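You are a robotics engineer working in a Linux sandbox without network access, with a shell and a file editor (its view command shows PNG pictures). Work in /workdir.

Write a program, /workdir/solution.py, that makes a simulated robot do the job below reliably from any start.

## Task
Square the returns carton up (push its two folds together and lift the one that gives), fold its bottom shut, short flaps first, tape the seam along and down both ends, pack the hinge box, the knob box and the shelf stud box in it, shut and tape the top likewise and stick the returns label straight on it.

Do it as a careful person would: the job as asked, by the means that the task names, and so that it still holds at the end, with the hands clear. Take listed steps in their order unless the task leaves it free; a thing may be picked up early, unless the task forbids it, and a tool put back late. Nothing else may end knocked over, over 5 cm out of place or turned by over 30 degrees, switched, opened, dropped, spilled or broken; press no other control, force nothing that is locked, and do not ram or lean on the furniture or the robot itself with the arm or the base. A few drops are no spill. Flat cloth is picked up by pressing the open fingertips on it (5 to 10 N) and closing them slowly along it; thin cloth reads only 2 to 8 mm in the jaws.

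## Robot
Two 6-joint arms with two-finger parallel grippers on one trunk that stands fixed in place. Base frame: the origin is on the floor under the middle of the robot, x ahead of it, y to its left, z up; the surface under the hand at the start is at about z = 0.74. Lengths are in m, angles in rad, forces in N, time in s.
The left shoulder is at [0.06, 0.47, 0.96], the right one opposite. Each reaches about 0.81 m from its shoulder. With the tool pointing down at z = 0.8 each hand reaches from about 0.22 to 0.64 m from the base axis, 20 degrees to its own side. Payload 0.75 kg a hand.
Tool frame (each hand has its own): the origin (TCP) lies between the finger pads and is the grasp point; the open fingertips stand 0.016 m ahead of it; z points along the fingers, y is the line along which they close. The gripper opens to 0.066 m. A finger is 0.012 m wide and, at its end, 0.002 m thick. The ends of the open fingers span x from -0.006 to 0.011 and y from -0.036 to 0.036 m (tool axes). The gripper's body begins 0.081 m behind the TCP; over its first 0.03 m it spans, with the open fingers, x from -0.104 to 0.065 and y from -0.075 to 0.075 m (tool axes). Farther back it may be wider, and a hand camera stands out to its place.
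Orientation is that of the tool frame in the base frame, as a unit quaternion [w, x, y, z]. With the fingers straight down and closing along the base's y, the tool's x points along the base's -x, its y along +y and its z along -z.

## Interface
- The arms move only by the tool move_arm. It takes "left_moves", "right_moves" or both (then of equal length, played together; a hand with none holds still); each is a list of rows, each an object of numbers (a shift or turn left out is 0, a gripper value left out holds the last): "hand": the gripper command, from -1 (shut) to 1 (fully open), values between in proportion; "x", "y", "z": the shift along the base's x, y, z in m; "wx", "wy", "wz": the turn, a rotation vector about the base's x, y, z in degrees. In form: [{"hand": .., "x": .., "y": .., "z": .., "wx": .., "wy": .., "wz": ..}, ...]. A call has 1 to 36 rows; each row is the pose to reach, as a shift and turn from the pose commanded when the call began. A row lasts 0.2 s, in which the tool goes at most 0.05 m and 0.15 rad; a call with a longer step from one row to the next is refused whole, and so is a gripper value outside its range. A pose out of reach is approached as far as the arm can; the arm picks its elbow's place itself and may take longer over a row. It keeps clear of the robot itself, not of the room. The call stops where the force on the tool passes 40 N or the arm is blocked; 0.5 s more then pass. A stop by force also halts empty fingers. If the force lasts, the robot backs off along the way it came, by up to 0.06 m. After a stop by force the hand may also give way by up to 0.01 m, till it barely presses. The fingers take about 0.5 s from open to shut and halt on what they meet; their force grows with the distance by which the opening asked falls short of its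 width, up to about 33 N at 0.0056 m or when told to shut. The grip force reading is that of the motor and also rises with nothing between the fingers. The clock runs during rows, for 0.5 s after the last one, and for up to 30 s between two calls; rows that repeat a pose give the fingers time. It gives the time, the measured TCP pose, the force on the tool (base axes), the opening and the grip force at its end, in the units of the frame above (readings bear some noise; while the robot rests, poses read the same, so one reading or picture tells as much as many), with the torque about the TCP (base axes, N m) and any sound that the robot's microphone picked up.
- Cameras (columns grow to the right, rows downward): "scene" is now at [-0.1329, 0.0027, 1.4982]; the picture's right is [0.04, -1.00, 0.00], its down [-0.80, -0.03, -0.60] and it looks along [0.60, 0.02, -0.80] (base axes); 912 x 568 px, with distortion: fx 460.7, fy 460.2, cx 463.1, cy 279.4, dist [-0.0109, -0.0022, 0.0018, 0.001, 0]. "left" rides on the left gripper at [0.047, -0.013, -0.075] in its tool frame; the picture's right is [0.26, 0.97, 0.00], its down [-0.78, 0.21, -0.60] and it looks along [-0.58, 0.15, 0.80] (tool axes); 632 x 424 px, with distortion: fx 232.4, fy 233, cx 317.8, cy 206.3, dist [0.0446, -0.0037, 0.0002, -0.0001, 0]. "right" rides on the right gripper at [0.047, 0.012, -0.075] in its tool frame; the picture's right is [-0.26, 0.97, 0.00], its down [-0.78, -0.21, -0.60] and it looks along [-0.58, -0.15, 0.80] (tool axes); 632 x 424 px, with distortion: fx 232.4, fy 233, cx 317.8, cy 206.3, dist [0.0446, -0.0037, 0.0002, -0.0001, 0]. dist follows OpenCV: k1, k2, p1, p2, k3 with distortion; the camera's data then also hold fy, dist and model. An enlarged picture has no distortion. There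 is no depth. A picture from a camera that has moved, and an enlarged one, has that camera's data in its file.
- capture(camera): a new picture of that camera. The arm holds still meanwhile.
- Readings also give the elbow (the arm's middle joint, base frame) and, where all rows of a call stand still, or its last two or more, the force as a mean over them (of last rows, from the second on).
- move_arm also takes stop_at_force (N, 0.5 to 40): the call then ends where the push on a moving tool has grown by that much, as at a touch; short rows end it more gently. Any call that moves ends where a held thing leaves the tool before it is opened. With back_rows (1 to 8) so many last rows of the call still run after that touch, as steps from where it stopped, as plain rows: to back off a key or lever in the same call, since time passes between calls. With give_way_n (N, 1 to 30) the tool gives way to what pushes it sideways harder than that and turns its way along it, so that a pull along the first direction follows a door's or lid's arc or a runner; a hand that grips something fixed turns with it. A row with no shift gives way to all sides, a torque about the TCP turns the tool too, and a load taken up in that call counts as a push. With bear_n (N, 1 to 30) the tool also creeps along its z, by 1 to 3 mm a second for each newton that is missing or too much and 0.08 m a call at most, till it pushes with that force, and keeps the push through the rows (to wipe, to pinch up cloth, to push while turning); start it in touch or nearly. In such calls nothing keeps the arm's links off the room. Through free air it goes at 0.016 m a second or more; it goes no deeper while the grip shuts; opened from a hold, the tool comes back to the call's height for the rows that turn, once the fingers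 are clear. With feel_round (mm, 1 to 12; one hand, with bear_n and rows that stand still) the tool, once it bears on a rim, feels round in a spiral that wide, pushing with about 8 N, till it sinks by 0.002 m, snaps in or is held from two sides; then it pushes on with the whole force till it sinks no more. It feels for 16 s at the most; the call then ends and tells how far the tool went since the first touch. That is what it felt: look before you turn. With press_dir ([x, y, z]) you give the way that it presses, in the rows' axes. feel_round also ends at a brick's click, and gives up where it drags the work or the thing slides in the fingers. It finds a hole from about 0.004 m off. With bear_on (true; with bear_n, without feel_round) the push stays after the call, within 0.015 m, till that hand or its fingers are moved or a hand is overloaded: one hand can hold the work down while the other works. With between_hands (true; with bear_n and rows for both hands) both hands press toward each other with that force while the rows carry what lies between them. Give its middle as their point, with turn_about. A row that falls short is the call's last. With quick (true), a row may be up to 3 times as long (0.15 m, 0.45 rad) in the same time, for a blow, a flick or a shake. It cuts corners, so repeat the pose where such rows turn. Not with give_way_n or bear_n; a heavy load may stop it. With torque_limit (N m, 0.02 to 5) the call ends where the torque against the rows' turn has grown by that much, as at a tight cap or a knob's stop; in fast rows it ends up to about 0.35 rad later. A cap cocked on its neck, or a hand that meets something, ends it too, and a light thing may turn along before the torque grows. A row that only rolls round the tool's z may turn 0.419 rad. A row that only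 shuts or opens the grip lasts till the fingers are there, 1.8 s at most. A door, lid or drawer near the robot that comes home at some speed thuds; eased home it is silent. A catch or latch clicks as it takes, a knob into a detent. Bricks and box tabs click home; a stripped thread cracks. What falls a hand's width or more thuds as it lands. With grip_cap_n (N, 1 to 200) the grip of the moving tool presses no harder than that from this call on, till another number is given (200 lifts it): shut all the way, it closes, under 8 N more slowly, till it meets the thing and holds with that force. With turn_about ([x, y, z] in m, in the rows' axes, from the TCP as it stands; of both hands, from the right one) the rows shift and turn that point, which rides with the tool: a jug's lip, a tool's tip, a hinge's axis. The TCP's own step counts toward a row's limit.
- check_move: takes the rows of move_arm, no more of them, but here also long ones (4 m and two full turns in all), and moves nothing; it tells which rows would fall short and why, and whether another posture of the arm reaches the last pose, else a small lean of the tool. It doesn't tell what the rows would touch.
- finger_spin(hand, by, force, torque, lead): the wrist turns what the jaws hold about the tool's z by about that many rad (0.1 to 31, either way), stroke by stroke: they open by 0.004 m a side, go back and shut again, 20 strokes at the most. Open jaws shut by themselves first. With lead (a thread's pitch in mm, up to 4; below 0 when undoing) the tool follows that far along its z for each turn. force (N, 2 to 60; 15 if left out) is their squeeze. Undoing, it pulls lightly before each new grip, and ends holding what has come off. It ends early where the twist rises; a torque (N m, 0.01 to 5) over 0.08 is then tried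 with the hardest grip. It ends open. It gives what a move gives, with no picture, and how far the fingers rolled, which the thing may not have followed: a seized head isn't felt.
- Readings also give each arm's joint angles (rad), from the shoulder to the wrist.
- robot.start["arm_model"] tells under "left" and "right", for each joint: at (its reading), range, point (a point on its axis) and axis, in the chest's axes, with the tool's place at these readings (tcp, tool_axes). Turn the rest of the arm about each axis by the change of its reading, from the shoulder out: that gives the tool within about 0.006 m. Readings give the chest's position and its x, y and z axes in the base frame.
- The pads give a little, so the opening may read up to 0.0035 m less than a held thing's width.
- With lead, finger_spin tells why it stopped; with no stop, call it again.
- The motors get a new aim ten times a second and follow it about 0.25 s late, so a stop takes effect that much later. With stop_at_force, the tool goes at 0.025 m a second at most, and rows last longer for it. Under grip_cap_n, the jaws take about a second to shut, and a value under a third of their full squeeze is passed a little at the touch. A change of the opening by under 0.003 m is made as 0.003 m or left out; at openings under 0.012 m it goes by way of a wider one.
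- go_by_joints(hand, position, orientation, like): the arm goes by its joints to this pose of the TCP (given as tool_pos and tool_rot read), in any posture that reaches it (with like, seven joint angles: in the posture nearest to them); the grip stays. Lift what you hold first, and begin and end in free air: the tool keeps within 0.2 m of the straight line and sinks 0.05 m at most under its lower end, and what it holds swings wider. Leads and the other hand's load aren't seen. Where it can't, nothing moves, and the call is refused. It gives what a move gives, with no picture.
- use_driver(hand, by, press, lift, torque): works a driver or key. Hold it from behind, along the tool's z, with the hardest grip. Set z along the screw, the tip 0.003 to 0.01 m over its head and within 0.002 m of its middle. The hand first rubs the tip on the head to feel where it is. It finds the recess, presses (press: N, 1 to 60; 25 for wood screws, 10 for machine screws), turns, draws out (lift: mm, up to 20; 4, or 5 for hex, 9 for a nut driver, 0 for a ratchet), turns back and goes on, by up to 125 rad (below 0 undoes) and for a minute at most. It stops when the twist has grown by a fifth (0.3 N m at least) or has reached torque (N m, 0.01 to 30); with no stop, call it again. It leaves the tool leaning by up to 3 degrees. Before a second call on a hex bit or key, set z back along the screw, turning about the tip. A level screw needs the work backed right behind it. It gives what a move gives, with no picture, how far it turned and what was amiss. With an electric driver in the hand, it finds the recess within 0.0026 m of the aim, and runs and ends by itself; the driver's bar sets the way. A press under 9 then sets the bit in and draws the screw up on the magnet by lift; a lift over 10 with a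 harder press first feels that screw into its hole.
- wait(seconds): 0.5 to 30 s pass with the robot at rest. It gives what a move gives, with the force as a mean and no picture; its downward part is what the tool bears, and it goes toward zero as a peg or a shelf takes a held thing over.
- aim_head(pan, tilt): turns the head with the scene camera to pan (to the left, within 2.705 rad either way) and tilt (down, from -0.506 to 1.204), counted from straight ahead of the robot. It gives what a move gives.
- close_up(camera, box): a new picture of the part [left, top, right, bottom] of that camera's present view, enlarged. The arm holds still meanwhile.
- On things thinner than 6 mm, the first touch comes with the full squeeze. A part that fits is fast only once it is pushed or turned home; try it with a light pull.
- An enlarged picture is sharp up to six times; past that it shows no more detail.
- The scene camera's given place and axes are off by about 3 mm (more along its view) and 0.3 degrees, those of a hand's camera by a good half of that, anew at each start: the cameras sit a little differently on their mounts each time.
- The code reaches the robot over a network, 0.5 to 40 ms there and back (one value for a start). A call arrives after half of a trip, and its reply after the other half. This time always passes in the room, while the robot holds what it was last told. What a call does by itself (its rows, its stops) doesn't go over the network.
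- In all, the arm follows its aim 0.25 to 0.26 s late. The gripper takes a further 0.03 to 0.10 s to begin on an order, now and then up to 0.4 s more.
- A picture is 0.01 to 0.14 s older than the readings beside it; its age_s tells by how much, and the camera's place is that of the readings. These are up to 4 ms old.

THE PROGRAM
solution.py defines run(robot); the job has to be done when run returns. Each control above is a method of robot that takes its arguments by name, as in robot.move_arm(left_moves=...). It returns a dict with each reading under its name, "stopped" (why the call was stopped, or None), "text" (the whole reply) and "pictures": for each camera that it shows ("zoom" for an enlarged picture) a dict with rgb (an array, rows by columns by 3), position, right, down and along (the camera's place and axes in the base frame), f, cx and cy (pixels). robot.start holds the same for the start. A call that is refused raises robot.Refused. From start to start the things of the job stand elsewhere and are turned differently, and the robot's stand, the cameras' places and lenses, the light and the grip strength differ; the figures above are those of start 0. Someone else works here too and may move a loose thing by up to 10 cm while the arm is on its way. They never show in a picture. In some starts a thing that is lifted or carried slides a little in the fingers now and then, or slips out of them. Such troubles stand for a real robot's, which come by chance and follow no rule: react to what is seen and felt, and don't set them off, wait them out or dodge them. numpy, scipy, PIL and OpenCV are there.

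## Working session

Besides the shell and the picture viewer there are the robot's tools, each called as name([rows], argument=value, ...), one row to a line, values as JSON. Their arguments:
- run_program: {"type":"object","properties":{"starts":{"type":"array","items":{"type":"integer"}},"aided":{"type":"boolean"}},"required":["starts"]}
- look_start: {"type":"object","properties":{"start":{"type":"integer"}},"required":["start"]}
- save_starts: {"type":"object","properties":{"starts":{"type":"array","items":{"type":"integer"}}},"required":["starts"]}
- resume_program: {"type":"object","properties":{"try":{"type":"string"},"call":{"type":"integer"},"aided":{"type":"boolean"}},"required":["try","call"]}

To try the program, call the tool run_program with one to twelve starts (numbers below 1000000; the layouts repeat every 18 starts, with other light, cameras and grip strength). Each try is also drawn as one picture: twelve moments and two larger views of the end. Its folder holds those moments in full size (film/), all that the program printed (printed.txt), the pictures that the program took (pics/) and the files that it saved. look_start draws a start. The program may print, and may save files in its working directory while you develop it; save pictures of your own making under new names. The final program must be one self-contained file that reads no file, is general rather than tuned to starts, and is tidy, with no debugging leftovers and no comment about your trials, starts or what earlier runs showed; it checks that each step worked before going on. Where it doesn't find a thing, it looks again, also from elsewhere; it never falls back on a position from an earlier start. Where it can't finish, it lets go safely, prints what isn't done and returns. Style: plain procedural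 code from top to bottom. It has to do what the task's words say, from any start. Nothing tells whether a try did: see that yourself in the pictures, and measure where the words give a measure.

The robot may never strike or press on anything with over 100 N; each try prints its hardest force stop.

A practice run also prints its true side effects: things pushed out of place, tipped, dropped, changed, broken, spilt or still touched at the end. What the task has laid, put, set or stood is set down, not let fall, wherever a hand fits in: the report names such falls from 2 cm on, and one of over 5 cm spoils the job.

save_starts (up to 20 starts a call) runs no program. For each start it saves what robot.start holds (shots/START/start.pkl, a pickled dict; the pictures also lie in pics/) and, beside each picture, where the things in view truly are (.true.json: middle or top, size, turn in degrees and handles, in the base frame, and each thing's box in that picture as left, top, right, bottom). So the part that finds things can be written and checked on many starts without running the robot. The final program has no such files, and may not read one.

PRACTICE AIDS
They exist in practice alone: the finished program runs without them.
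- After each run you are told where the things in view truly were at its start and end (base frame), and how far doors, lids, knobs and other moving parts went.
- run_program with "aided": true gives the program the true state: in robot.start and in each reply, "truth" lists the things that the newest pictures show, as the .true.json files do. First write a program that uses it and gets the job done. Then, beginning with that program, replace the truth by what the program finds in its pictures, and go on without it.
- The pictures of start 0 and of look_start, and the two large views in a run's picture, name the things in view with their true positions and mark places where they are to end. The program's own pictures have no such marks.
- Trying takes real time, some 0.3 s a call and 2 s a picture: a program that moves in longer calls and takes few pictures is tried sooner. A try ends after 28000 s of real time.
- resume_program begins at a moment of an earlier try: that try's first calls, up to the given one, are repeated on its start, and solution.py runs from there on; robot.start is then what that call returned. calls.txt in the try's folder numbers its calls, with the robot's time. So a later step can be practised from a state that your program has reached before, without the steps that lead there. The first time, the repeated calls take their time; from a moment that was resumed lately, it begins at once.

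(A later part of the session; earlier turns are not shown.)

```bash
cd /workdir && cat src/f_boxes.py src/g_bottom.py
```

```text
# --------------------------------------------------------------- the boxe


def box_grasp(hand, name, centre, yaw, blocks, leans=(16,)):
    """The margin, heading and lean of the best grasp on a box."""
    options = [(heading(yaw + back), lean) for lean in leans for back in (0, 180)]
    grip = jaws(BOXES[name][2] + 0.02)
    room, best = easiest(hand, [[on_box(centre, way, lean, above, grip) for above in (0, 0.06)]
                                for way, lean in options], blocks)
    return (room, *options[best])


def take_box(hand, name, way, lean):
    """Picks a box up, aiming by the hand's own camera."""
    centre, yaw = S[name]
    _, length, width, height = BOXES[name]
    grip_width = jaws(width + 0.02)
    travel(**{hand: on_box(centre, way, lean, 0.06, 1)})
    for above in (0.04, None):
        found = find_box(look(hand), name)
        require(found and np.linalg.norm(found[0] - centre) < 0.035, 'the %s is not under the hand' % name)
        centre, way = found[0], heading(bearing(way) + wrap(found[1] - bearing(way), 180))
        if above:
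            move(**{hand: on_box(centre, way, lean, above, 1)})
            settle([hand])
    move(**{hand: [on_box(centre, way, lean, above, grip_width) for above in (0.035, 0)]}, speed=0.08)
    require(lag(hand)[2] > -0.016, 'a finger has landed on the ' + name)
    settle([hand])
    grip([hand], -1, 15)
    require(0.022 < opening(hand) < 0.06, 'the fingers have missed the ' + name)
    p, R, _ = measured(hand)
    S['load'][hand] = (cuboid(centre, turn(Z, bearing(way)), vec(length, width, height)) - p) @ R
    S['busy'][hand], S['taken at'] = name, aim(hand)
    del S['blocks'][name]
    require(move(**{hand: raised(hand, aim(hand), 0.05)}, speed=0.12), 'the %s has slipped' % name)


def set_down(hand, pose):
    """Lowers the held box from just above the pose until it stands, and opens the fingers a little."""
    name = S['busy'][hand]
    move(**{hand: shifted(pose, Z * 0.016)}, speed=0.1)
    settle([hand])
    for _ in range(12):
        if measured(hand)[0][2] < pose[0][2] - 0.005 or force(hand)[2] > 8:
            break
        nudge([hand], -Z * 0.004, speed=0.05)
    require(opening(hand) > 0.022, 'the %s has slipped' % name)
    require(measured(hand)[0][2] < pose[0][2] + 0.014, 'the %s has landed on something' % name)
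    grip([hand], jaws(opening(hand) + 0.012))
    S['busy'][hand], S['load'][hand] = None, ()


def put_box_back(hand):
    travel(**{hand: shifted(S['taken at'], Z * 0.05)}, exact=False)
    set_down(hand, S['taken at'])


def out_of_the_way(name, centre, yaw):
    """Whether a box may stay: clear of the work, and in the left hand's reach for packing."""
    blocks = obstacles(name, 'carton') + [block(*S['packing place'], 0.24, 0.3, 0.92)]
    return (distance(S['work room'], [box_block(name, centre, yaw)]).min() > 0.015
            and box_grasp('left', name, centre, yaw, blocks)[0] > 0.006)


def parking_place(hand, name, lean):
    """Where to put a box, as (middle, heading): out of the way if this hand can do that, else within the left's reach."""
    spots = np.array([(x, y, 0) for x in np.arange(S['near edge'] + 0.06, 0.6, 0.02)
                      for y in np.arange(-0.16, S['left edge'] - 0.06, 0.02)])
    blocks, best = obstacles(name), (0, None)
    room = S['work room'][S['work room'][:, 2] < TABLE + 0.06]
    beside = np.min(np.linalg.norm(spots[:, None, :2] - room[:, :2], axis=2), axis=1) - 0.06
    for yaw in range(-150, 181, 30):
        way = heading(yaw)
        later = [ease('left', [on_box(0 * Z, s * way, 16, above, 1) for above in (0, 0.06)], blocks, spots) for s in (1, -1)]
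        margins = np.min([ease(hand, [on_box(0 * Z, way, lean, above, 1) for above in (0, 0.06)], blocks, spots),
                          np.max(later, axis=0), clearance(np.array(footprint(yaw, 0.06, 0.05)), blocks, spots)], axis=0)
        scores = (np.where(margins > 0.004, 1 + np.minimum(margins, 0.025) + np.minimum(beside, 0.03), 0)
                  - 0.02 * np.linalg.norm(spots - S[name][0] * FLAT, axis=1))
        best = max(best, (scores.max(), (spots[scores.argmax()], way)), key=lambda found: found[0])
    return best[1]


def drag_box(name):
    """Slides a box that no hand can grasp to where one can, with a fingertip on its top."""
    centre, yaw = S[name]
    top, blocks = at_height(centre, TABLE + BOXES[name][3]), obstacles(name)
    body = footprint(yaw, BOXES[name][1] / 2, BOXES[name][2] / 2) + centre * FLAT
    for by in (heading(a) * far for far in (0.03, 0.05, 0.08, 0.11) for a in range(180, 540, 30)):
        if (clearance(body, blocks, np.outer((0.4, 0.7, 1), by)).min() > 0.003 and centre[0] + by[0] > S['near edge'] + 0.03
                and max(box_grasp(hand, name, centre + by, yaw, blocks, (16, 35, 50))[0] for hand in HANDS) > 0.012):
            for hand, lean in ((hand, lean) for lean in (20, 40, 60) for hand in HANDS):
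                way = [dragging(hand, top + shift, lean) for shift in (Z * 0.03, 0 * Z, by)]
                if ease(hand, way, blocks)[0] > 0.003:
                    travel(**{hand: way[0]})
                    require(press([hand], 0.009), 'the fingertip has missed the ' + name)
                    nudge([hand], by, speed=0.04)
                    nudge([hand], Z * 0.04)
                    return hand
    raise RuntimeError('no hand can get at the ' + name)


def shift_box(name):
    """Moves a box one step toward a place where it may stay."""
    centre, yaw = see_box(name)
    for hand in HANDS:
        room, way, lean = box_grasp(hand, name, centre, yaw, obstacles(name), (16, 35, 50))
        place = room > 0.004 and parking_place(hand, name, lean)
        if place:
            take_box(hand, name, way, lean)
            travel(**{hand: on_box(*place, lean, 0.05, None)}, exact=False)
            set_down(hand, on_box(*place, lean, 0, None))
            S[name] = at_height(place[0], centre[2]), bearing(place[1])
            S['blocks'][name] = [box_block(name, *S[name])]
            move(**{hand: raised(hand, aim(hand), 0.06)})
            break
    else:
        hand = drag_box(name)
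    stand_clear([hand])
    see_box(name)


def clear_boxes():
    """Moves the boxes that are in the way or hard to reach, those first that are easiest to take."""
    for _ in range(8):
        names = [name for name in BOXES if not out_of_the_way(name, *S[name])]
        if not names:
            return
        persist(shift_box, max(names, key=lambda name: box_grasp('left', name, *S[name], obstacles(name), (16, 35, 50))[0]))


# ------------------------------------------------- squaring and the bottom

def drag_flat(goal, goal_yaw):
    """Slides the flat carton with a fingertip of each hand, or of the right alone if the left cannot reach."""
    F, yaw = S['carton']
    blocks, ways = obstacles('carton'), {}
    for hand in HANDS:
        options = [[dragging(hand, F + (goal - F) * k * FLAT - heading(yaw + (goal_yaw - yaw) * k) * along * SIDE[hand]
                             + Z * 0.008, lean) for k in np.linspace(0, 1, 4)]
                   for lean in (20, 35, 50, 62) for along in (0.11, 0.15, 0.06)]
        room, best = easiest(hand, options, blocks)
        if room > 0.003:
            ways[hand] = options[best]
    if len(ways) < 2:
        hand = 'left' if 'left' in ways else 'right'
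        options = [[dragging(hand, F + (goal - F) * k * FLAT + Z * 0.008, lean) for k in (0, 0.8)] for lean in (20, 35, 50, 62)]
        ways = {hand: options[easiest(hand, options, blocks)[1]]}
    approach(**{hand: shifted(way[0], Z * 0.025) for hand, way in ways.items()})
    require(press(list(ways), 0.011), 'the fingertips have not met the flat carton')
    move(**{hand: [shifted(pose, aim(hand)[0] - way[0][0]) for pose in way[1:]] for hand, way in ways.items()}, speed=0.06)
    nudge(list(ways), Z * 0.05)
    S['carton'] = at_height(goal, TABLE), goal_yaw if len(ways) == 2 else yaw


def place_flat():
    F, yaw = see_flat()
    goal, goal_yaw, best = choose(to_square, (-90, -80, -100), F, obstacles('carton'))
    for _ in range(5):
        if suits(to_square, F, yaw, best) and abs(yaw + 90) < 18:
            return
        drag_flat(goal, goal_yaw)
        F, yaw = see_flat()


def fold_span():
    """How far the fingertips of the two hands are apart."""
    tips = [p + R @ TIP for p, R, _ in map(measured, HANDS)]
    return np.linalg.norm(tips[0] - tips[1])


def close_in(u):
    """From a touch on the table, the fingertips skim it until the folds hold them back; pressed down they would stick."""
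    floor = {hand: measured(hand)[0][2] for hand in HANDS}
    nudge(HANDS, Z * 0.005)
    for _ in range(24):
        steps = {}
        for hand in HANDS:
            inward, height = u * SIDE[hand], measured(hand)[0][2] - floor[hand]
            push = lag(hand) @ inward
            if push < 0.013 or height < 0.0005:
                steps[hand] = aim(hand, inward * 0.004 * (push < 0.013) + Z * (0.0018 - height))
        if not steps:
            return
        move(**steps, speed=0.03)


def push_folds():
    """Pushes the two folds together and lifts the right one, until the carton opens into a tube."""
    place_flat()
    F, yaw = S['carton']
    u = heading(yaw)
    approach(*[shifted(pose, Z * 0.028) for pose in at_folds(F, yaw, 0.016)])
    require(press(HANDS, 0.005), 'the fingertips have not met the table')
    close_in(u)
    move(right=aim('right', Z * 0.085 - u * 0.016), speed=0.06)
    span = fold_span()
    for _ in range(20):
        relief = (force('left') - u * (force('left') @ u) - Z * 7) * 0.0003
        if fold_span() < span - 0.01 or not move(aim('left', u * 0.002 + relief), aim('right', Z * 0.001 - u * 0.004),
                                                 speed=0.012):
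            break
    move(aim('left', (0.008 - lag('left') @ u) * u), aim('right', (-0.012 - lag('right') @ u) * u), speed=0.05)
    (left, R, _), (right, _, _) = measured('left'), measured('right')
    F = at_height(left + R @ TIP + u * 0.185, TABLE)
    F += heading(yaw + 90) * ((right - left) @ heading(yaw + 90))
    retrim('left', aim('left')[0] - at_folds(F, yaw, 0)[0][0])
    S['trim']['right'] = -u * 0.008, S['trim']['right'][1]
    require(move_both([at_folds(F, yaw, 0, skew) for skew in (42, 55, 70, 80, 88)], speed=0.05), 'the folds do not give')
    call('wait', seconds=20)
    move(aim('left', Z * 0.05 - u * 0.04), [at_folds(F, yaw, 0.005, skew)[1] for skew in (70, 55)]
         + [at_folds(F, yaw, 0.04, 45)[1]], speed=0.08)
    S['carton'] = F, yaw
    require(see_lying(48) > 28, 'the carton has stayed flat')


def see_lying(skew):
    return see_carton(lambda x, y, yaw, skew: lying_panels(*(vec(x, y, 0) + heading(yaw) * 0.075 * (cos(skew) - 1))[:2], yaw, skew),
                      TABLE, (skew,), (10,))[0]


def stand_up():
    """Lifts the lying tube by its upper bottom flap and stands it on its top flaps."""
    stand_clear(['left'])
    skew = see_lying(48)
    F, yaw = S['carton']
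    O = choose(to_stand, [-90], F, obstacles('carton'))[0] + BOTTOM
    hinge = upper_hinge(F, yaw, skew)
    pinch = on_flap(hinge, yaw, 45, 0.8)
    over_edge = hinge - heading(yaw + 90) * 0.058 + Z * 0.004, pinch[1], 0.8
    approach(right=shifted(over_edge, -0.045 * pinch[1][:, 2] - heading(yaw + 90) * 0.01))
    move(right=over_edge, speed=0.08)
    move(right=[on_flap(hinge, yaw, 20, -1)[:1] + (pinch[1], -1)] + [gripping(pinch, -1)] * 4, speed=0.04, grip_cap_n=20)
    way = standing_up(O, skew)
    half = (pinch[0] + way[0][0]) / 2 + Z * 0.01, part_turn(pinch[1], way[0][1], 0.5), -1
    require(move(right=[half] + way, speed=0.08), 'the tube has caught on something')
    grip(['right'], 0.3)
    move(right=raised('right', aim('right'), 0.05))
    S['carton'], S['skew'] = (O, -90), skew
    stand_clear(['right'])


def make_square():
    """Pinches both short flaps and bends the walls past square, by more than they spring back.

    The tube is left a shade over square: from there it cannot sag back under the push on its flaps.
    """
    spring, rest = 60, 93
    skew, bends = see_tube(S['skew'])
    goal, _, best = choose(to_fold_short, [-90], S['carton'][0], obstacles('carton'))
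    for _ in range(6):
        O, yaw = S['carton']
        if abs(skew - rest - 0.5) < 3 and suits(to_fold_short, O, yaw, best):
            return
        pair = short_flap_pinch(O, yaw, skew, 12, 0.5, bends)
        approach(*[shifted(pose, Z * 0.048) for pose in pair])
        move_both([pair], speed=0.08)
        landed = min(lag(hand)[2] for hand in HANDS) < -0.02
        if not landed:
            grip(HANDS, -1)
        held = not landed and min(opening(hand) for hand in HANDS) > 0.001
        if held:
            bend = lambda *angles: move_both([short_flap_pinch(goal + BOTTOM + Z * 0.005, -90, angle, 3, -1)
                                              for angle in angles], speed=0.1)
            if skew < rest - 2.5:
                require(bend((skew + 90) / 2, 90, 90 + spring / 2, 90 + spring), 'the walls do not give')
                call('wait', seconds=15)
                bend(90 + spring / 2)
                spring = min(spring + 6, 70)
            bend(rest)
            nudge(HANDS, -Z * 0.007)
            S['carton'], skew = (goal + BOTTOM, -90), rest
        grip(HANDS, 0.3)
        move(*[raised(hand, aim(hand), 0.05) for hand in HANDS])
        stand_clear()
        skew, bends = see_tube(skew)
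    require(abs(skew - 90) < 7, 'the carton does not stay square')


def lay_short_flaps():
    """Lays the short bottom flaps down with open fingers, which keep the loose tube square meanwhile."""
    see_tube(93)
    O, yaw = S['carton']
    folds = first_folds(O, yaw)
    approach(*[shifted(pose, Z * 0.04) for pose in folds[0]])
    require(move_both(folds, speed=0.07), 'the short flaps do not give')
    call('wait', seconds=5)
    move_both([folding(O, heading(yaw), 0.11, *stage) for stage in ((100, 0.04, 38), (70, 0.045, 38), (35, 0.06, 38),
                                                                    (-10, 0.08, 38))], speed=0.1)
    S['flaps'] = 0, 70


def sink_short_flaps():
    """Bends the short bottom flaps far in and holds them, so that they spring back no higher than level."""
    folds = deep_folds(*see_standing())
    approach(*[shifted(pose, Z * 0.03) for pose in folds[0]])
    require(move_both(folds, speed=0.06), 'the short flaps do not give')
    call('wait', seconds=20)
    move_both([folds[3], folds[1], [shifted(pose, Z * 0.04) for pose in folds[0]]], speed=0.1)
    S['flaps'] = 0, 90


# ------------------------------------------------------ turning and shutting

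def stroke(goal_yaw, over, goal):
    """Takes the carton by two corners, slides it to over and turns it toward goal_yaw; once there, slides it to goal."""
    O, yaw = S['carton']
    shut = min(S['flaps']) >= 90
    corner, by = max(((a, np.clip(a + goal_yaw - yaw, min(a, 42), max(a, 138)) - a)
                      for a in yaw + 45 + 90 * np.arange(-8, 9) if 35 < a < 145),
                     key=lambda option: abs(option[1]) - 0.01 * abs(option[0] - 90))
    last = abs(yaw + by - goal_yaw) < 1
    over, goal = (O + goal) / 2 if last and abs(by) < 30 else over, at_height(goal if last else over, O[2])
    stage = lambda place, turned, gap: turning(at_height(place, O[2]), yaw + turned, corner + turned, gap, shut)
    approach(*stage(O, 0, 0.028))
    move_both([stage(O, 0, 0.008)], speed=0.08)
    pinch_between(heading(corner), 0.011 if shut else 0.005)
    gap = (aim('left')[0] - aim('right')[0] - np.subtract(*[pose[0] for pose in stage(O, 0, 0)])) @ heading(corner) / 2
    require(move_both([stage(over, by * k, gap) for k in np.linspace(0, 1, 2 + int(abs(by) / 12))]
                      + [stage(goal, by, gap)], speed=0.08), 'the carton does not slide')
    miss = np.mean([pose[0] - measured(hand)[0] for hand, pose in zip(HANDS, stage(goal, by, gap))], axis=0)
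    move_both([stage(goal + miss, by, gap), stage(goal + miss / 2, by, 0.035)], speed=0.08)
    S['carton'] = goal, yaw + by


def arrange(needs, yaws, extra=0):
    """Slides and turns the standing carton until it suits a step; extra turns it end for end on the way."""
    O, yaw = see_standing()
    blocks = obstacles('carton')
    over = choose(to_turn(O[2], min(S['flaps']) >= 90), [0], O, blocks)[0]
    goal, goal_yaw, best = choose(needs, yaws, O, blocks)
    ends = 180 * np.floor((yaw - goal_yaw + 100) / 180) + extra
    for _ in range(8):
        by = goal_yaw + ends - yaw
        if (abs(by) < 6 and np.linalg.norm(goal - O * FLAT) < 0.009
                or abs(by) < (25 if len(yaws) > 1 else 6) and suits(needs, O, yaw - ends, best)):
            break
        persist(stroke, goal_yaw + ends, over, goal)
        halfway = (yaw + 2 * S['carton'][1]) / 3
        O, yaw = see_standing()
        yaw = halfway + wrap(yaw - halfway, 180)
        S['carton'] = O, yaw
    require(abs(goal_yaw + ends - yaw) < 30, 'the carton does not turn')
    S['carton'] = O, yaw - ends
    return S['carton']


def spread_flaps():
    """Bends the long flaps outward, so that the hands can reach into the carton from its sides."""
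    O, yaw = see_standing()
    spreads = spreading(O, yaw)
    approach(*spreads[0])
    require(move_both(spreads[1:], speed=0.08), 'the long flaps do not spread')
    call('wait', seconds=2)
    move_both([beside(O, yaw, 0.13, 0.07, 35), beside(O, yaw, 0.15, 0.14, 40)], speed=0.12)
    S['flaps'] = -62, S['flaps'][1]


def fold_short():
    """Bends the short flaps far in and holds them, so that they spring back no higher than level."""
    O, yaw = see_standing()
    folds = short_folds(O, yaw)
    approach(*[shifted(pose, Z * 0.045) for pose in folds[0]])
    require(move_both(folds, speed=0.07), 'the short flaps do not give')
    call('wait', seconds=20)
    move_both([folds[-3], folds[-5], [shifted(pose, Z * 0.05) for pose in folds[-6]]], speed=0.1)
    S['flaps'] = S['flaps'][0], 90


def hold_seam():
    """With both long flaps under the hands, the left takes them over and the right leaves."""
    O, yaw = S['carton']
    S['trim']['left'] = S['trim']['left'][0] * Z * 0.5, S['trim']['left'][1]
    move(left=[on_lid(O, yaw, -0.065, 0.022, 0.006, 'left', 0), holding_seam(O, yaw, 0.016)],
         right=aim('right', heading(yaw) * 0.05), speed=0.05)
    move(left=holding_seam(O, yaw, -0.018), speed=0.05)
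    move(right=aim('right', Z * 0.06 - heading(yaw + 90) * 0.11))


def flap_raised():
    """Whether the carton looks more as if a long flap had sprung up than as if it were shut."""
    (O, yaw), picture = S['carton'], look_close(lid(S['carton'][0]), 0.46)
    shut, *sprung = [find_carton(picture, lambda x, y, yaw: standing_panels(O[2], x, y, yaw, 90, *flaps, 90, 90),
                                 (O[0], O[1], yaw), (0.01, 0.01, 4))[1] for flaps in ((90, 90), (40, 90), (90, 40), (15, 90), (90, 15))]
    return max(sprung) > shut + 0.012


def fold_long():
    """Folds both long flaps down at once and leaves the left hand on them.

    While the flaps are still steep the carton slides to midway between the hands, so it is taken to be there.
    """
    O, yaw = see_standing()
    folds, n = long_folds(O, yaw), heading(yaw + 90)
    approach(*folds[0])
    if not bear_through(folds[1:-13], 0.055):
        S['flaps'] = 0, 80
        raise RuntimeError('the long flaps jam on the short ones')
    O = O + n * np.mean([(measured(hand)[0] - O) @ n for hand in HANDS])
    S['carton'], S['flaps'] = (O, yaw), (40, 90)
    require(bear_through(long_folds(O, yaw)[-13:], 0.055), 'the long flaps do not come down')
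    hold_seam()
    require(not flap_raised(), 'a long flap has sprung up')
    S['flaps'], S['busy']['left'] = (90, 90), 'seam'
    see_standing()
```

```bash
cd /workdir && cat src/h_tape.py src/i_tape.py src/j_pack.py src/k_label.py src/z_run.py; cat dev/harness.py
```

```text
# ---------------------------------------------------------------- the tape

def gun_way(gun):
    """The way of rolling this gun upright that suits the right arm."""
    ways = [rolling_up(gun, swerve) for swerve in (-30, -45, -15, -60, 0)]
    return ways[easiest('right', ways, obstacles('gun'))[1]]


def carry_gun(poses, **options):
    require(move(right=poses, **options) and opening('right') > 0.01, 'the tape gun has slipped or caught')


def grip_gun(gun, pose):
    """Grips the handle of the lying gun in a pose, once the hand's camera has shown that the gun is still there."""
    travel(right=gripping(shifted(pose, Z * 0.07), 0.6))
    found = find_gun(look('right'))
    require(not found or same_lie(found, gun, 0.02, 9), 'the tape gun has been moved')
    move(right=shifted(gripping(pose, 0.6), Z * 0.032), speed=0.1)
    settle(['right'])
    move(right=gripping(pose, 0.6), speed=0.05)
    require(not S['stopped'] and lag('right')[2] > -0.018, 'a finger has landed on the tape gun')
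    settle(['right'])
    grip(['right'], -1)
    require(0.011 < opening('right') < 0.024, 'the fingers have missed the handle of the tape gun')
    del S['blocks']['gun']


def same_lie(a, b, shift, turned):
    """Whether the gun lies on the same side in both places, and no more than this shifted and turned."""
    return a[3] == b[3] and np.hypot(a[0] - b[0], a[1] - b[1]) < shift and abs(wrap(a[2] - b[2])) < turned


def hang_gun(goal):
    """Lifts the gun by the end of its handle, so that it swings down, and lays it at goal, on either side."""
    gun = see_gun()
    ways = [hanging(gun, (goal[0], goal[1], goal[2] + askew, goal[3]), side, lean)
            for askew in (0, 16, -16) for lean in (0, 20, -20) for side in (1, -1)]
    room, best = easiest('right', ways, obstacles('gun'))
    require(room > -0.005, 'the tape gun lies out of reach')
    way = ways[best]
    grip_gun(gun, way[0])
    S['busy']['right'] = 'hanging gun'
    carry_gun(way[1:3], speed=0.1)
    S['load']['right'] = (drum(-Z * 0.17, 0.07, 0.26) @ way[2][1])
    travel(right=way[3])
    for pose in way[4:]:
        carry_gun(pose, speed=0.07)
        require(lag('right')[2] > -0.02, 'the tape gun does not lie down')
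    grip(['right'], 0.6)
    S['busy']['right'], S['load']['right'] = None, ()
    nudge(['right'], Z * 0.08)
    stand_clear(['right'])
    return see_gun()


def fetch_gun():
    """Brings the gun back to its place after a fall. Where somebody else has moved it, that is its place."""
    before, gun = S['tape gun'], see_gun()
    if 'gun home' not in S or not S['gun astray'] and not same_lie(before, gun, 0.02, 9):
        S['gun home'] = gun
    for _ in range(3):
        if not same_lie(gun, S['gun home'], 0.03, 24):
            S['gun astray'] = True
            gun = hang_gun(S['gun home'])
    require(gun[3] == S['gun home'][3], 'the tape gun does not turn over')
    S['gun astray'] = False
    return gun


def take_gun():
    gun, S['gun in hand'] = fetch_gun(), GUN_AS_TAKEN
    way = gun_way(gun)
    grip_gun(gun, way[0])
    S['busy']['right'], S['load']['right'], S['gun astray'] = 'tape gun', gun_load(), True
    carry_gun(way[1:], spin=24)


def put_gun_back():
    S['gun in hand'] = GUN_AS_TAKEN
    way = gun_way(S['gun home'])
    travel(right=way[-1])
    carry_gun([shifted(pose, Z * 0.002) for pose in way[-2::-1]], speed=0.08, spin=24)
    grip(['right'], 0.4)
    S['busy']['right'], S['load']['right'] = None, ()
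    nudge(['right'], Z * 0.08)
    stand_clear(['right'])
    fetch_gun()


def roller_point():
    p, R, _ = measured('right')
    return p + R @ roller_in_hand()


def twist():
    """The torque that the roller's load puts on the grip: above zero on the lid, below zero on the far wall."""
    return S['reading']['right_ft_torque'] @ heading(S['carton'][1] + 90)


def sight_gun(touching=False):
    """Measures from the head how far aside the gun hangs in the hand; with the roller on the lid, also where it is."""
    p, R, _ = measured('right')
    offset, in_hand = gun_in_hand()
    picture, n = look_close(p + R @ offset, 0.36), heading(S['carton'][1] + 90)
    found = find_hanging_gun(picture, p + R @ offset, R @ in_hand)
    require(found, 'the tape gun is not in the hand')
    seen, hangs = found
    level = lid(S['carton'][0])[2] + 0.012 if touching else roller_point()[2]
    shift = on_level(picture, project(picture, seen), level) - roller_point()
    roller = roller_point() + n * (shift @ n) + Z * shift[2]
    S['gun in hand'] = R.T @ (roller - hangs @ ROLLER - p), R.T @ hangs
    S['load']['right'] = gun_load()


def land_roller():
    """Presses the roller on the far half of the seam, and learns from that where it really is."""
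    travel(right=taping(*S['carton'], 0.07, 0.055))
    sight_gun()
    carry_gun(taping(*S['carton'], 0.07, 0.035), speed=0.1)
    settle(['right'])
    for _ in range(18):
        if twist() > ROLLING_TWIST - 0.1:
            return sight_gun(touching=True)
        carry_gun(aim('right', -Z * np.clip(0.02 * (ROLLING_TWIST - twist()), 0.003, 0.006)), speed=0.05)
    raise RuntimeError('the roller has not met the lid')


def tape_top(first, last):
    """Rolls along the seam to first and back to last, with an even push, and steers the roller as it goes."""
    O, yaw = S['carton']
    u, n = heading(yaw), heading(yaw + 90)
    land_roller()
    landed = lag('right')
    for along in (first, last):
        for _ in range(16):
            miss, given = lid(O) + u * along - roller_point(), lag('right') - landed
            lacking = min(0.015 * (ROLLING_TWIST - twist()), 0.012 + given[2], 0.004)
            if abs(miss @ u) < 0.004 and abs(miss @ n) < 0.007 or miss[2] > -0.004 or abs(given @ u) > 0.025:
                break
            carry_gun(aim('right', -Z * lacking + n * 0.6 * (miss @ n) + u * np.clip(miss @ u, -0.012, 0.012)), speed=0.05)
    carry_gun(aim('right', Z * 0.075 - (lag('right') - landed) * FLAT), speed=0.1)


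def tape_wall():
    """Presses the roller on the far wall, as hard as the grip can bear, and rolls it up over the edge.

    The arm gives most across its own length, so the push is aimed that way lest the roller drift aside.
    """
    O, yaw = S['carton']
    u, n = heading(yaw), heading(yaw + 90)
    land_roller()
    carry_gun([taping(O, yaw, *spot) for spot in ((0.07, 0.045), (0.146, 0.04, 105), (0.146, -0.028, 105))], speed=0.1)
    settle(['right'])
    soft = heading(bearing(roller_point() - shoulder('right')) + 90)
    push = -(soft * (soft @ u) + 0.2 * u) / ((soft @ u) ** 2 + 0.2)
    rising = False
    for _ in range(26):
        miss, lacking = lid(O) - Z * 0.028 - roller_point(), WALL_TWIST + twist()
        rising = rising or lacking < 0.05 or miss @ u > -0.112
        if miss[2] < -0.033 or rising and lacking > 0.4:
            break
        step = (-u * 0.005 if twist() > -0.12 else push * np.clip(0.02 * lacking, -0.002, 0.005)) + n * 0.4 * (miss @ n)
        carry_gun(aim('right', step + Z * (0.006 if rising else 0.5 * miss[2])), speed=0.05)
    carry_gun([taping(O, yaw, *spot) for spot in ((0.146, 0.015, 105), (0.146, 0.05, 105), (0.08, 0.08, 95))], speed=0.1)


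def tape_gaps():
    """Looks at the seam: the places along its top that lack tape, and whether the near wall has its tape."""
    O, yaw = see_standing()
    return find_tape(look_close(lid(O), 0.26), O, yaw)


def tape_half(gaps, wall):
    """Tapes the gaps in the far half of the seam and, if asked, the far wall, while the left hand holds the carton."""
    nudge(['left'], -Z * max(0.018 + lag('left')[2], 0), speed=0.05)
    take_gun()
    for beyond in (0.008, 0.012, 0.016):
        if gaps:
            tape_top(max(gaps) + beyond, min(gaps) - beyond + 0.004)
            O, yaw = S['carton']
            carry_gun(shifted(taping(O, yaw, 0.1, 0.07), -heading(yaw + 90) * 0.08))
            gaps = [along for along in tape_gaps()[0] if along > 0]
    if wall and ease('right', [taping(*S['carton'], 0.146, 0.04, 105)])[0] > 0:
        tape_wall()
    put_gun_back()
    require(len(gaps) < 3, 'the tape does not take')


def hold_carton():
    approach(left=holding_seam(*see_standing(), 0.025))
    require(press(['left'], 0.018), 'the left hand has missed the carton')
    S['busy']['left'] = 'seam'


def tape_seam():
    """Tapes the far half, turns the carton end for end and goes on so, until both ends have been seen taped."""
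    far_wall, gaps = False, [0.011, 0.099]
    for _ in range(8):
        if gaps or not far_wall:
            if not S['busy']['left']:
                persist(hold_carton)
            persist(tape_half, gaps, not far_wall, hands=['right'])
            let_go(['left'])
        stand_clear()
        gaps, near_wall = tape_gaps()
        if far_wall and near_wall and not gaps:
            return
        arrange(to_tape(S['carton'][0][2]), SEAM_YAWS, 180)
        far_wall, gaps = near_wall, [-along for along in gaps if along < 0]
    raise RuntimeError('the tape has gaps')


# ---------------------------------------------------------------- packing

def turn_over():
    """Lifts the carton between the hands, rolls it upright and sets it down where it is to be packed."""
    goal, goal_yaw, _ = choose(to_pack, SEAM_YAWS, S['carton'][0], obstacles('carton'))
    O, yaw = arrange(to_lift, [goal_yaw])
    goal = goal + TOP
    approach(*rolling_over(O, yaw, 180, 0.03, -15))
    require(move_both([rolling_over(O, yaw, 180, -0.014, -15)], speed=0.04), 'the hands have caught on the carton')
    way = flipping(O, goal, yaw, -0.014)
    require(move_both(way[1:-1], speed=0.08, spin=29) and move_both(way[-1:], speed=0.04), 'the carton has caught on something')
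    move_both([rolling_over(goal + Z * 0.008, yaw, 0, 0.03, 27), rolling_over(goal + Z * 0.16, yaw, 0, 0.05, 40)], speed=0.08)
    S['carton'], S['flaps'] = (goal, yaw), (0, 0)


def pack_box(name, along, above):
    centre, yaw = see_box(name)
    _, way, lean = box_grasp('left', name, centre, yaw, obstacles(name))
    take_box('left', name, way, lean)
    O, yaw = see_standing()
    travel(left=in_carton(O, yaw, 0, 0.125))
    move(left=[in_carton(O, yaw, 0, 0.05 + above / 2), in_carton(O, yaw, along, 0.05 + above / 2)], speed=0.08)
    set_down('left', in_carton(O, yaw, along, above))
    move(left=[in_carton(O, yaw, along, 0.06), in_carton(O, yaw, 0, 0.13)], speed=0.12)


# --------------------------------------------------------------- the label

def take_label():
    """Pinches the label's free end, peels it off its feeder and brings it over the carton."""
    label = see_label()
    options = [(pitch, swerve) for swerve in (0, -20, 20) for pitch in (25, 35, 45)]
    ways = [[at_feeder(label, along + S['label depth'], above, *option) for along, above in (
        (-0.025, 0.008), (0.016, -0.002), (-0.004, 0.028), (-0.034, 0.1))] for option in options]
    best = easiest('left', ways, obstacles('feeder'))[1]
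    way = ways[best]
    travel(left=way[0])
    require(np.linalg.norm(see_label()[0] - label[0]) < 0.012, 'the label feeder has been moved')
    move(left=way[1], speed=0.05)
    settle(['left'])
    grip(['left'], -1)
    if opening('left') > 0.004:
        S['label depth'] -= 0.005
        move(left=[aim('left', grip=0.4)] * 4 + [way[0]], speed=0.05)
        raise RuntimeError('the fingers have caught the feeder')
    S['busy']['left'], S['load']['left'] = 'label', [vec(x, 0, z) for x in (-0.04, 0.04) for z in (0.02, 0.1)]
    move(left=[gripping(pose, -1) for pose in way[2:]], speed=0.05)
    O, yaw = S['carton']
    travel(left=holding_label(label_spot(O, yaw) - heading(yaw) * 0.055 + Z * 0.085, yaw + options[best][1], 20, -1))
    left_behind = find_label(look_close(label[0], 0.3))
    if left_behind and np.linalg.norm(left_behind[0] - label[0]) < 0.04:
        S['label depth'] += 0.004
        raise RuntimeError('the fingers have missed the label')


def stick_label():
    """Holds the label over the lid, aligns it by sight, sticks its far end down, lets go and smooths it on."""
    O, yaw = S['carton']
    u, n, spot = heading(yaw), heading(yaw + 90), label_spot(O, yaw)
    for _ in range(2):
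        p, R, _ = aim('left')
        found = find_held_label(look_close(measured('left')[0] + u * 0.05, 0.24), measured('left')[0], yaw)
        require(found, 'the label is not in the hand')
        end, aslant = found[0], turn(Z, yaw - found[1])
        move(left=(at_height(spot - u * LABEL_LONG / 2, end[2]) + aslant @ (p - end), aslant @ R, None), speed=0.08)
    nudge(['left'], -Z * 0.074, speed=0.05)
    travel(right=dabbing(spot + u * 0.04 + Z * 0.03, yaw))
    require(press(['right'], 0.012), 'the fingertip has missed the label')
    grip(['left'], -0.6)
    p, R, _ = aim('left')
    move(left=[(p + (Z * 0.003 - u * 0.014) * k, turn(n, 5 * k) @ R, None) for k in (1, 2, 3)], speed=0.04)
    S['busy']['left'], S['load']['left'] = None, ()
    nudge(['left'], Z * 0.06, speed=0.06)
    stand_clear(['left'])
    for along in (0.02, 0, -0.02, -0.043):
        nudge(['right'], Z * 0.035)
        move(right=dabbing(spot + u * along + Z * 0.022, yaw))
        press(['right'], 0.012)
    nudge(['right'], Z * 0.06)
    stand_clear(['right'])


# ------------------------------------------------------------------ the job

def back_out(hand):
    """Lifts the hand a little; near the carton, so far that it and its load are clear of any flap."""
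    points = hand_points([aim(hand)], S['load'][hand])[0]
    near = points[distance(points * FLAT, S['blocks'].get('carton', [])) < 0.03, 2]
    rise = max(S['carton'][0][2] + 0.135 - near.min(), 0.05) if len(near) else 0.05
    move(**{hand: raised(hand, aim(hand), rise)}, speed=0.12)


def let_go(hands=HANDS):
    """Lays down what the hands still hold, opens them and brings them to rest."""
    call('wait', seconds=1.5)
    for hand in hands:
        held = S['busy'][hand]
        if held == 'tape gun' and opening(hand) > 0.01 or held in BOXES and opening(hand) > 0.022:
            back_out(hand)
            try:
                put_gun_back() if held == 'tape gun' else put_box_back(hand)
                continue
            except RuntimeError:
                if S['busy'][hand] and opening(hand) > 0.01:
                    take_stock([hand], True)
                    press([hand], 0.006, 0.3)
        S['busy'][hand], S['load'][hand] = None, ()
        grip([hand], max(jaws(opening(hand) + 0.02), 0))
    for hand in hands:
        back_out(hand)
    stand_clear(hands)


def persist(action, *arguments, hands=HANDS):
    """Runs an action that starts from what it sees; after trouble, lets go and runs it anew, three times in all."""
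    for _ in range(2):
        try:
            return action(*arguments)
        except RuntimeError as trouble:
            print('Trying again, because', trouble)
            let_go(hands)
    return action(*arguments)


def square_up():
    persist(push_folds)
    persist(stand_up)
    persist(make_square)


def shut_bottom():
    if S['flaps'][1] < 70:
        lay_short_flaps()
    if S['flaps'][1] < 90:
        arrange(to_fold_short, [-90])
        sink_short_flaps()
    arrange(to_shut(BOTTOM_UP), SEAM_YAWS)
    fold_long()


def pack():
    persist(turn_over)
    persist(spread_flaps)
    for name, along, above in PACKING:
        persist(pack_box, name, along, above)


def shut_top():
    if S['flaps'][1] < 90:
        if S['flaps'][0] > -30:
            spread_flaps()
        fold_short()
    fold_long()


def label():
    arrange(to_label, SEAM_YAWS)
    S['label depth'] = 0
    persist(take_label)
    stick_label()


def run(robot):
    start_up(robot)
    steps = [('finding the things', get_bearings), ('clearing the table', clear_boxes),
             ('squaring the carton up', square_up), ('folding its bottom shut', lambda: persist(shut_bottom)),
             ('taping its bottom', tape_seam), ('packing the boxes', pack),
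             ('folding its top shut', lambda: persist(shut_top)), ('taping its top', tape_seam), ('labelling it', label)]
    try:
        while steps:
            steps[0][1]()
            del steps[0]
        print('The carton is packed, taped and labelled.')
    except RuntimeError as trouble:
        print('Stopped, because %s. Not done: %s.' % (trouble, ', '.join(what for what, _ in steps)))
        try:
            let_go()
        except RuntimeError as trouble:
            print('The hands are not at rest, because', trouble)


# ---- development harness ----
import pickle as _pk, base64 as _b64, zlib as _zl, time as _tm, traceback as _tb
np.set_printoptions(precision=3, suppress=True, linewidth=200)
T = {}; _LOG = {}; _PICS = []; V = {'n': _BASE, 'verbose': 0, 'keep': 0}
class _Spy:
    def __init__(s, robot): s._r = robot; s.start = robot.start; s.Refused = robot.Refused
    def __getattr__(s, name):
        f = getattr(s._r, name)
        def g(**kw):
            r = f(**kw); V['n'] += 1; V['last'] = r
            if 'truth' in r:
                T.clear(); T.update({t['name']: t for t in r['truth']}); old = V.setdefault('all', {})
                for k, t in T.items():
                    if k in old and 'centre' in t and ('box' in k or 'gun' in k or 'feeder' in k or k == 'returns carton') and 'left_tool_pos' in r:
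                        d = vec(*t['centre']) - old[k]['centre']; near = min(np.linalg.norm(vec(*r[h + '_tool_pos']) - old[k]['centre']) for h in HANDS)
                        if np.linalg.norm(d) > 0.012 and abs(d[2]) < 0.004 and not any(S.get('busy', {}).values()) and (k != 'returns carton' or near > 0.2) and V.get('seen', {}).get(k, 0) > V['n'] - 8 and not ('box' in k and V.get('packed')):
                            print('   MOVED #%d' % V['n'], k, np.round(d * 1000), '%.0f' % wrap(t['yaw'] - old[k]['yaw']), 'hand %.2f' % near)
                    V.setdefault('seen', {})[k] = V['n']
                old.update(T)
            if name in ('capture', 'close_up') and V['keep']:
                _PICS.append((V['n'], {k: (cv2.imencode('.jpg', v, [1, 97])[1] if k == 'rgb' else v) for k, v in list(r['pictures'].values())[0].items()}, dict(T), {k: v for k, v in S.items() if k in ('carton', 'flaps', 'scene wood', 'left wood', 'right wood', 'gun in hand', 'eye offsets', 'joint offsets', 'command', 'trim', 'near edge', 'left edge')}, {k: v for k, v in S['reading'].items() if k not in ('pictures', 'truth')}))
            if r.get('sound') and 'none' not in str(r['sound']).lower(): print('   SOUND #%d' % V['n'], r['sound'])
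            if name == 'move_arm':
                if r['stopped']: print('   STOP #%d' % V['n'], r['stopped'])
                for line in r['text'].split('\n'):
                    if 'short by' in line: print('   SHORT #%d' % V['n'], line[:260])
                if V['verbose']: S['reading'] = r; V['show'] = 1
            return r
        return g
def hands(tag=''):
    r = S['reading']; s = '   %s #%d' % (tag, V['n'])
    for h in HANDS: s += ' %s%s lag%s F%s o%.0f' % (h[0], measured(h)[0], np.round(lag(h) * 1000).astype(int), np.round(r[h + '_contact_force']).astype(int), opening(h) * 1000)
    print(s)
def true_carton():
    c = T.get('returns carton'); w = [(k, T['returns carton %s wall' % k]) for k in ('left', 'right', 'back') if 'returns carton %s wall' % k in T]
    if not c or not w: return None
    th = 180 - w[0][1]['now'] if w[0][0] == 'back' else w[0][1]['now']
    u = heading(c['yaw']); t = unit(-vec(*w[0][1]['axis'])); u = unit(u - t * (u @ t)); n = np.cross(u, t)
    return vec(*c['centre']) + 0.00175 * n + 0.075 * (cos(th) * u + sin(th) * n), bearing(u), t, th
def cs():
    c = true_carton()
    s = 'O%s y%.1f t%s th%.1f ' % (c[0], c[1], np.round(c[2], 1), c[3]) if c else ' '.join('w%.1f' % f['now'] for k, f in T.items() if 'left wall' in k) + ' '
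    for k, f in sorted(T.items()):
        if 'flap' in k and abs(f['now']) > 3: s += '%s=%.0f ' % (''.join(w[0] for w in k.split()[2:4]), f['now'])
    return s
def brief():
    c = true_carton(); O, yaw = S['carton']
    return ('C%s %.0f' % (np.round((c[0] - O) @ turn(Z, yaw) * 1000).astype(int), wrap(c[1] - yaw, 180)) if c else '') + cs().split(']')[-1]
def mark(tag=''):
    d = {k: v for k, v in S.items() if k != 'robot' and not k.endswith(' view')}
    d['reading'] = {k: v for k, v in S['reading'].items() if k not in ('pictures', 'truth')}
    if 'scene view' in S: d['scene view'] = {k: (v.shape if k == 'rgb' else v) for k, v in S['scene view'].items() if k == 'rgb' or np.size(v) < 10}
    _LOG[V['n']] = _pk.dumps(d); print('MARK %d %s t=%.0f real=%.0f %s' % (V['n'], tag, S['reading']['t'], _tm.time() - V['t0'], cs()))
def _after(name, report):
    if name not in globals(): return
    f = globals()[name]
    def g(*a, **k):
        r = f(*a, **k)
        try: report(r, *a, **k)
        except Exception as e: print('   (monitor %s: %r)' % (name, e))
        return r
    g.__name__ = name; globals()[name] = g
def _err(name, c, yaw, off=0):
    t = T.get(name)
    return '%s %.0f' % (c[:2], yaw) + (' err %s %.1f' % (np.round((c[:2] - t['centre'][:2]) * 1000), wrap(yaw - t['yaw'] - off, 180)) if t else ' no truth')
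def _carton_report(r, *a, **k):
    c = true_carton(); O, yaw = S['carton']
    print('   carton #%d %s %.1f %s m%.2f' % (V['n'], O[:2], yaw, np.round(r), V.get('match', 0)), 'err %s %.1f' % (np.round((O - c[0])[:2] * 1000), wrap(yaw - c[1], 180)) if c else '', cs().split(']')[-1])
def _move_report(r, *a, **k):
    if V.pop('show', 0): hands(brief() if V['verbose'] > 1 else '')
    for h in HANDS:
        q = S['reading'][h + '_joint angles']
        if (q[5] < -0.05) != V.get('back' + h, False): V['back' + h] = q[5] < -0.05; print('   wrist', h, 'bent back' if q[5] < -0.05 else 'usual', '#%d' % V['n'])
_after('move', _move_report)
_after('find_carton', lambda r, *a, **k: V.update(match=r[1]))
_after('see_carton', _carton_report)
_after('see_box', lambda r, name: print('   %s #%d' % (name, V['n']), _err(name, *r)))
_after('see_label', lambda r: print('   label', _err('returns label', *r, 90)))
_after('see_gun', lambda r: print('   gun', _err('blue tape gun', vec(*r[:2]), r[2]), r[3]))
_after('choose', lambda r, needs, *a: V.get('quiet') or print('   choose', needs.__qualname__.split('.')[0], r[0][:2], r[1], '%.0f' % (r[2] * 1000)))
_after('take_box', lambda r, hand, name, way, lean: (hands('took %s %.0f %d' % (name, bearing(way), lean)), name in T and print('      box-tip', np.round(measured(hand)[1].T @ (T[name]['centre'] - measured(hand)[0] - measured(hand)[1] @ TIP) * 1000), T[name]['tilt'])))
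_after('find_tape', lambda r, *a: print('   tape #%d' % V['n'], ''.join('.' if any(abs(g - a) < 0.001 for g in r[0]) else '#' for a in np.linspace(-0.099, 0.099, 10)), 'near wall', r[1]))
def _gun_report(r, *a, **k):
    o, ih = gun_in_hand(); d = np.degrees(turn_between(np.diag([-1.0, 1, -1]), ih)); print('   sight #%d roller' % V['n'], np.round((roller_in_hand() - vec(-0.1855, -0.033, -0.007)) * 1000), 'turn', np.round(d))
_after('sight_gun', _gun_report)
def roller(tag=''):
    O, yaw = S['carton']; B = turn(Z, yaw); print('   %s #%d roller %s lag %s F%s o%.0f' % (tag, V['n'], np.round((roller_point() - lid(O)) @ B * 1000), np.round(lag('right') @ B * 1000), np.round(S['reading']['right_contact_force'] @ B), opening('right') * 1000))
def true_gun():
    from scipy.optimize import least_squares
    g = T['blue tape gun']; c = vec(*g['centre']); d = c - g['handles'][0]; R0 = measured('right')[1] @ gun_in_hand()[1]
    def f(v):
        R = Rotation.from_rotvec(v).as_matrix() @ R0
        return np.r_[(R @ vec(0.093, 0.0175, 0) - d) / 0.0007, (np.degrees(np.arccos(R[2, 2])) - g['tilt']) / 0.4, wrap(bearing(R[:, 0]) - g['yaw']) / 0.4 * np.hypot(R[0, 0], R[1, 0]), v * 8]
    R = Rotation.from_rotvec(least_squares(f, vec(.01, .01, .01)).x).as_matrix() @ R0
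    return c + R @ ROLLER, R
def truly(tag=''):
    c = true_carton(); s = ''
    if c and 'blue tape gun' in T:
        B = turn(Z, wrap(c[1], 180)); P, R = true_gun(); s = 'TRUE %s t%.0f sw%.0f' % (np.round((P - lid(c[0])) @ B * 1000), np.degrees(np.arctan2(-R[2, 0], (R[:, 0] @ B)[0])), np.degrees(np.arcsin((R[:, 0] @ B)[1]))) + ' C%s %.0f' % (np.round((c[0] - S['carton'][0]) @ B * 1000)[:2], wrap(c[1] - S['carton'][1], 180))
    O, yaw = S['carton']; B = turn(Z, yaw)
    print('   %s #%d %s lag%s F%s M%.2f o%.1f %s' % (tag, V['n'], np.round((roller_point() - lid(O)) @ B * 1000).astype(int), np.round(lag('right') @ B * 1000).astype(int), np.round(S['reading']['right_contact_force'] @ B).astype(int), S['reading']['right_ft_torque'] @ B[:, 1], opening('right') * 1000, s))
_after('carry_gun', lambda r, *a, **k: V.get('roll') and truly())

_after('tape_wall', lambda r: print('   wall done'))
_after('fold_short', lambda r: V.update(packed=1))
def _label_report(r, *a):
    t = T.get('returns label'); print('   held label #%d' % V['n'], r and (r[0], round(r[1], 1)), t and (vec(*t['centre']), t['yaw'] + 90, t.get('tilt')))
_after('find_held_label', _label_report)
_after('calibrate', lambda r: print('   calibration eye', np.round(S['eye offsets'][:3] * 1000), np.round(np.degrees(S['eye offsets'][3:]), 1), *[np.round(np.degrees(S['joint offsets'][h]), 1) for h in HANDS]))
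def _gunfind_report(r, pic):
    if pic['f'] < 300 and pic['rgb'].shape[0] == 424: print('   gun by hand', r and _err('blue tape gun', vec(*r[:2]), r[2]))
_after('find_gun', _gunfind_report)
_after('flap_raised', lambda r, *a: print('   raised flap', r, cs().split(']')[-1]))
_plan = plan_work
def plan_work(): V['quiet'] = 1; _plan(); V['quiet'] = 0
for _n in _TRACE.split(): _after(_n, lambda r, *a, _n=_n, **k: mark(_n))
def blank(): call('close_up', camera='scene', box=[0, 0, 64, 40])
def peek(size=0.4, point=None): look_close(S['carton'][0] + Z * 0.03 if point is None else point, size)
_run = run
def run(robot):
    import sys
    spy = _Spy(robot); V['t0'] = _tm.time(); out = sys.stdout; sys.stdout = open('log.txt', 'w', buffering=1)
    try:
        if not _STATE and not _PLAN: V['keep'] = V['roll'] = 1; return _run(spy)
        if _STATE:
            r = robot.start; key = np.r_[r['left_tool_pos'], r['right_tool_pos'], r['t'] / 1000]
            V['n'], key0, state = min(_STATE, key=lambda s: np.linalg.norm(key - s[1])); V['base'] = V['n']
            if np.linalg.norm(key - key0) > 0.006: print('   REPLAY DIFFERS', np.round(key - key0, 3))
            S.update(_pk.loads(_zl.decompress(_b64.b64decode(state)))); S['robot'] = spy
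            if 'wood' in S: S['scene wood'] = S.pop('wood')
            S['scene view']['rgb'] = np.zeros(S['scene view']['rgb'], np.uint8)
        else: start_up(spy)
        exec(_PLAN, globals())
    except Exception: print(''.join(_tb.format_exc().splitlines(True)[-9:])); hands('at error'); mark('error')
    finally:
        _pk.dump(_LOG, open('states.pkl', 'wb'))
        if _PICS: _pk.dump(_PICS, open('pics.pkl', 'wb'))
        sys.stdout.close(); sys.stdout = out; lines = open('log.txt').read().split('\n')
        print('\n'.join(l[:150] for l in lines if l.startswith(('Try', 'Stop', 'The', '   STOP', '   MOVED', '   REPLAY')) or 'Error' in l)[-700:])
        blank()
def gunpose(*a, **k):
    g = T.get('blue tape gun'); g and print('      gun', g['centre'], g['yaw'], g['tilt'])
_approach = approach
def approach(*a, **k):
    before = true_carton()
    try: return _approach(*a, **k)
    except RuntimeError:
        c = true_carton(); print('   approach #%d: truly' % V['n'], before and before[:2], '->', c and c[:2], 'seen', S['carton'], 'm%.2f' % V.get('match', 0)); raise
_after('stroke', lambda r, *a: print('   stroke ->', S['carton'][0][:2], round(S['carton'][1])))
```

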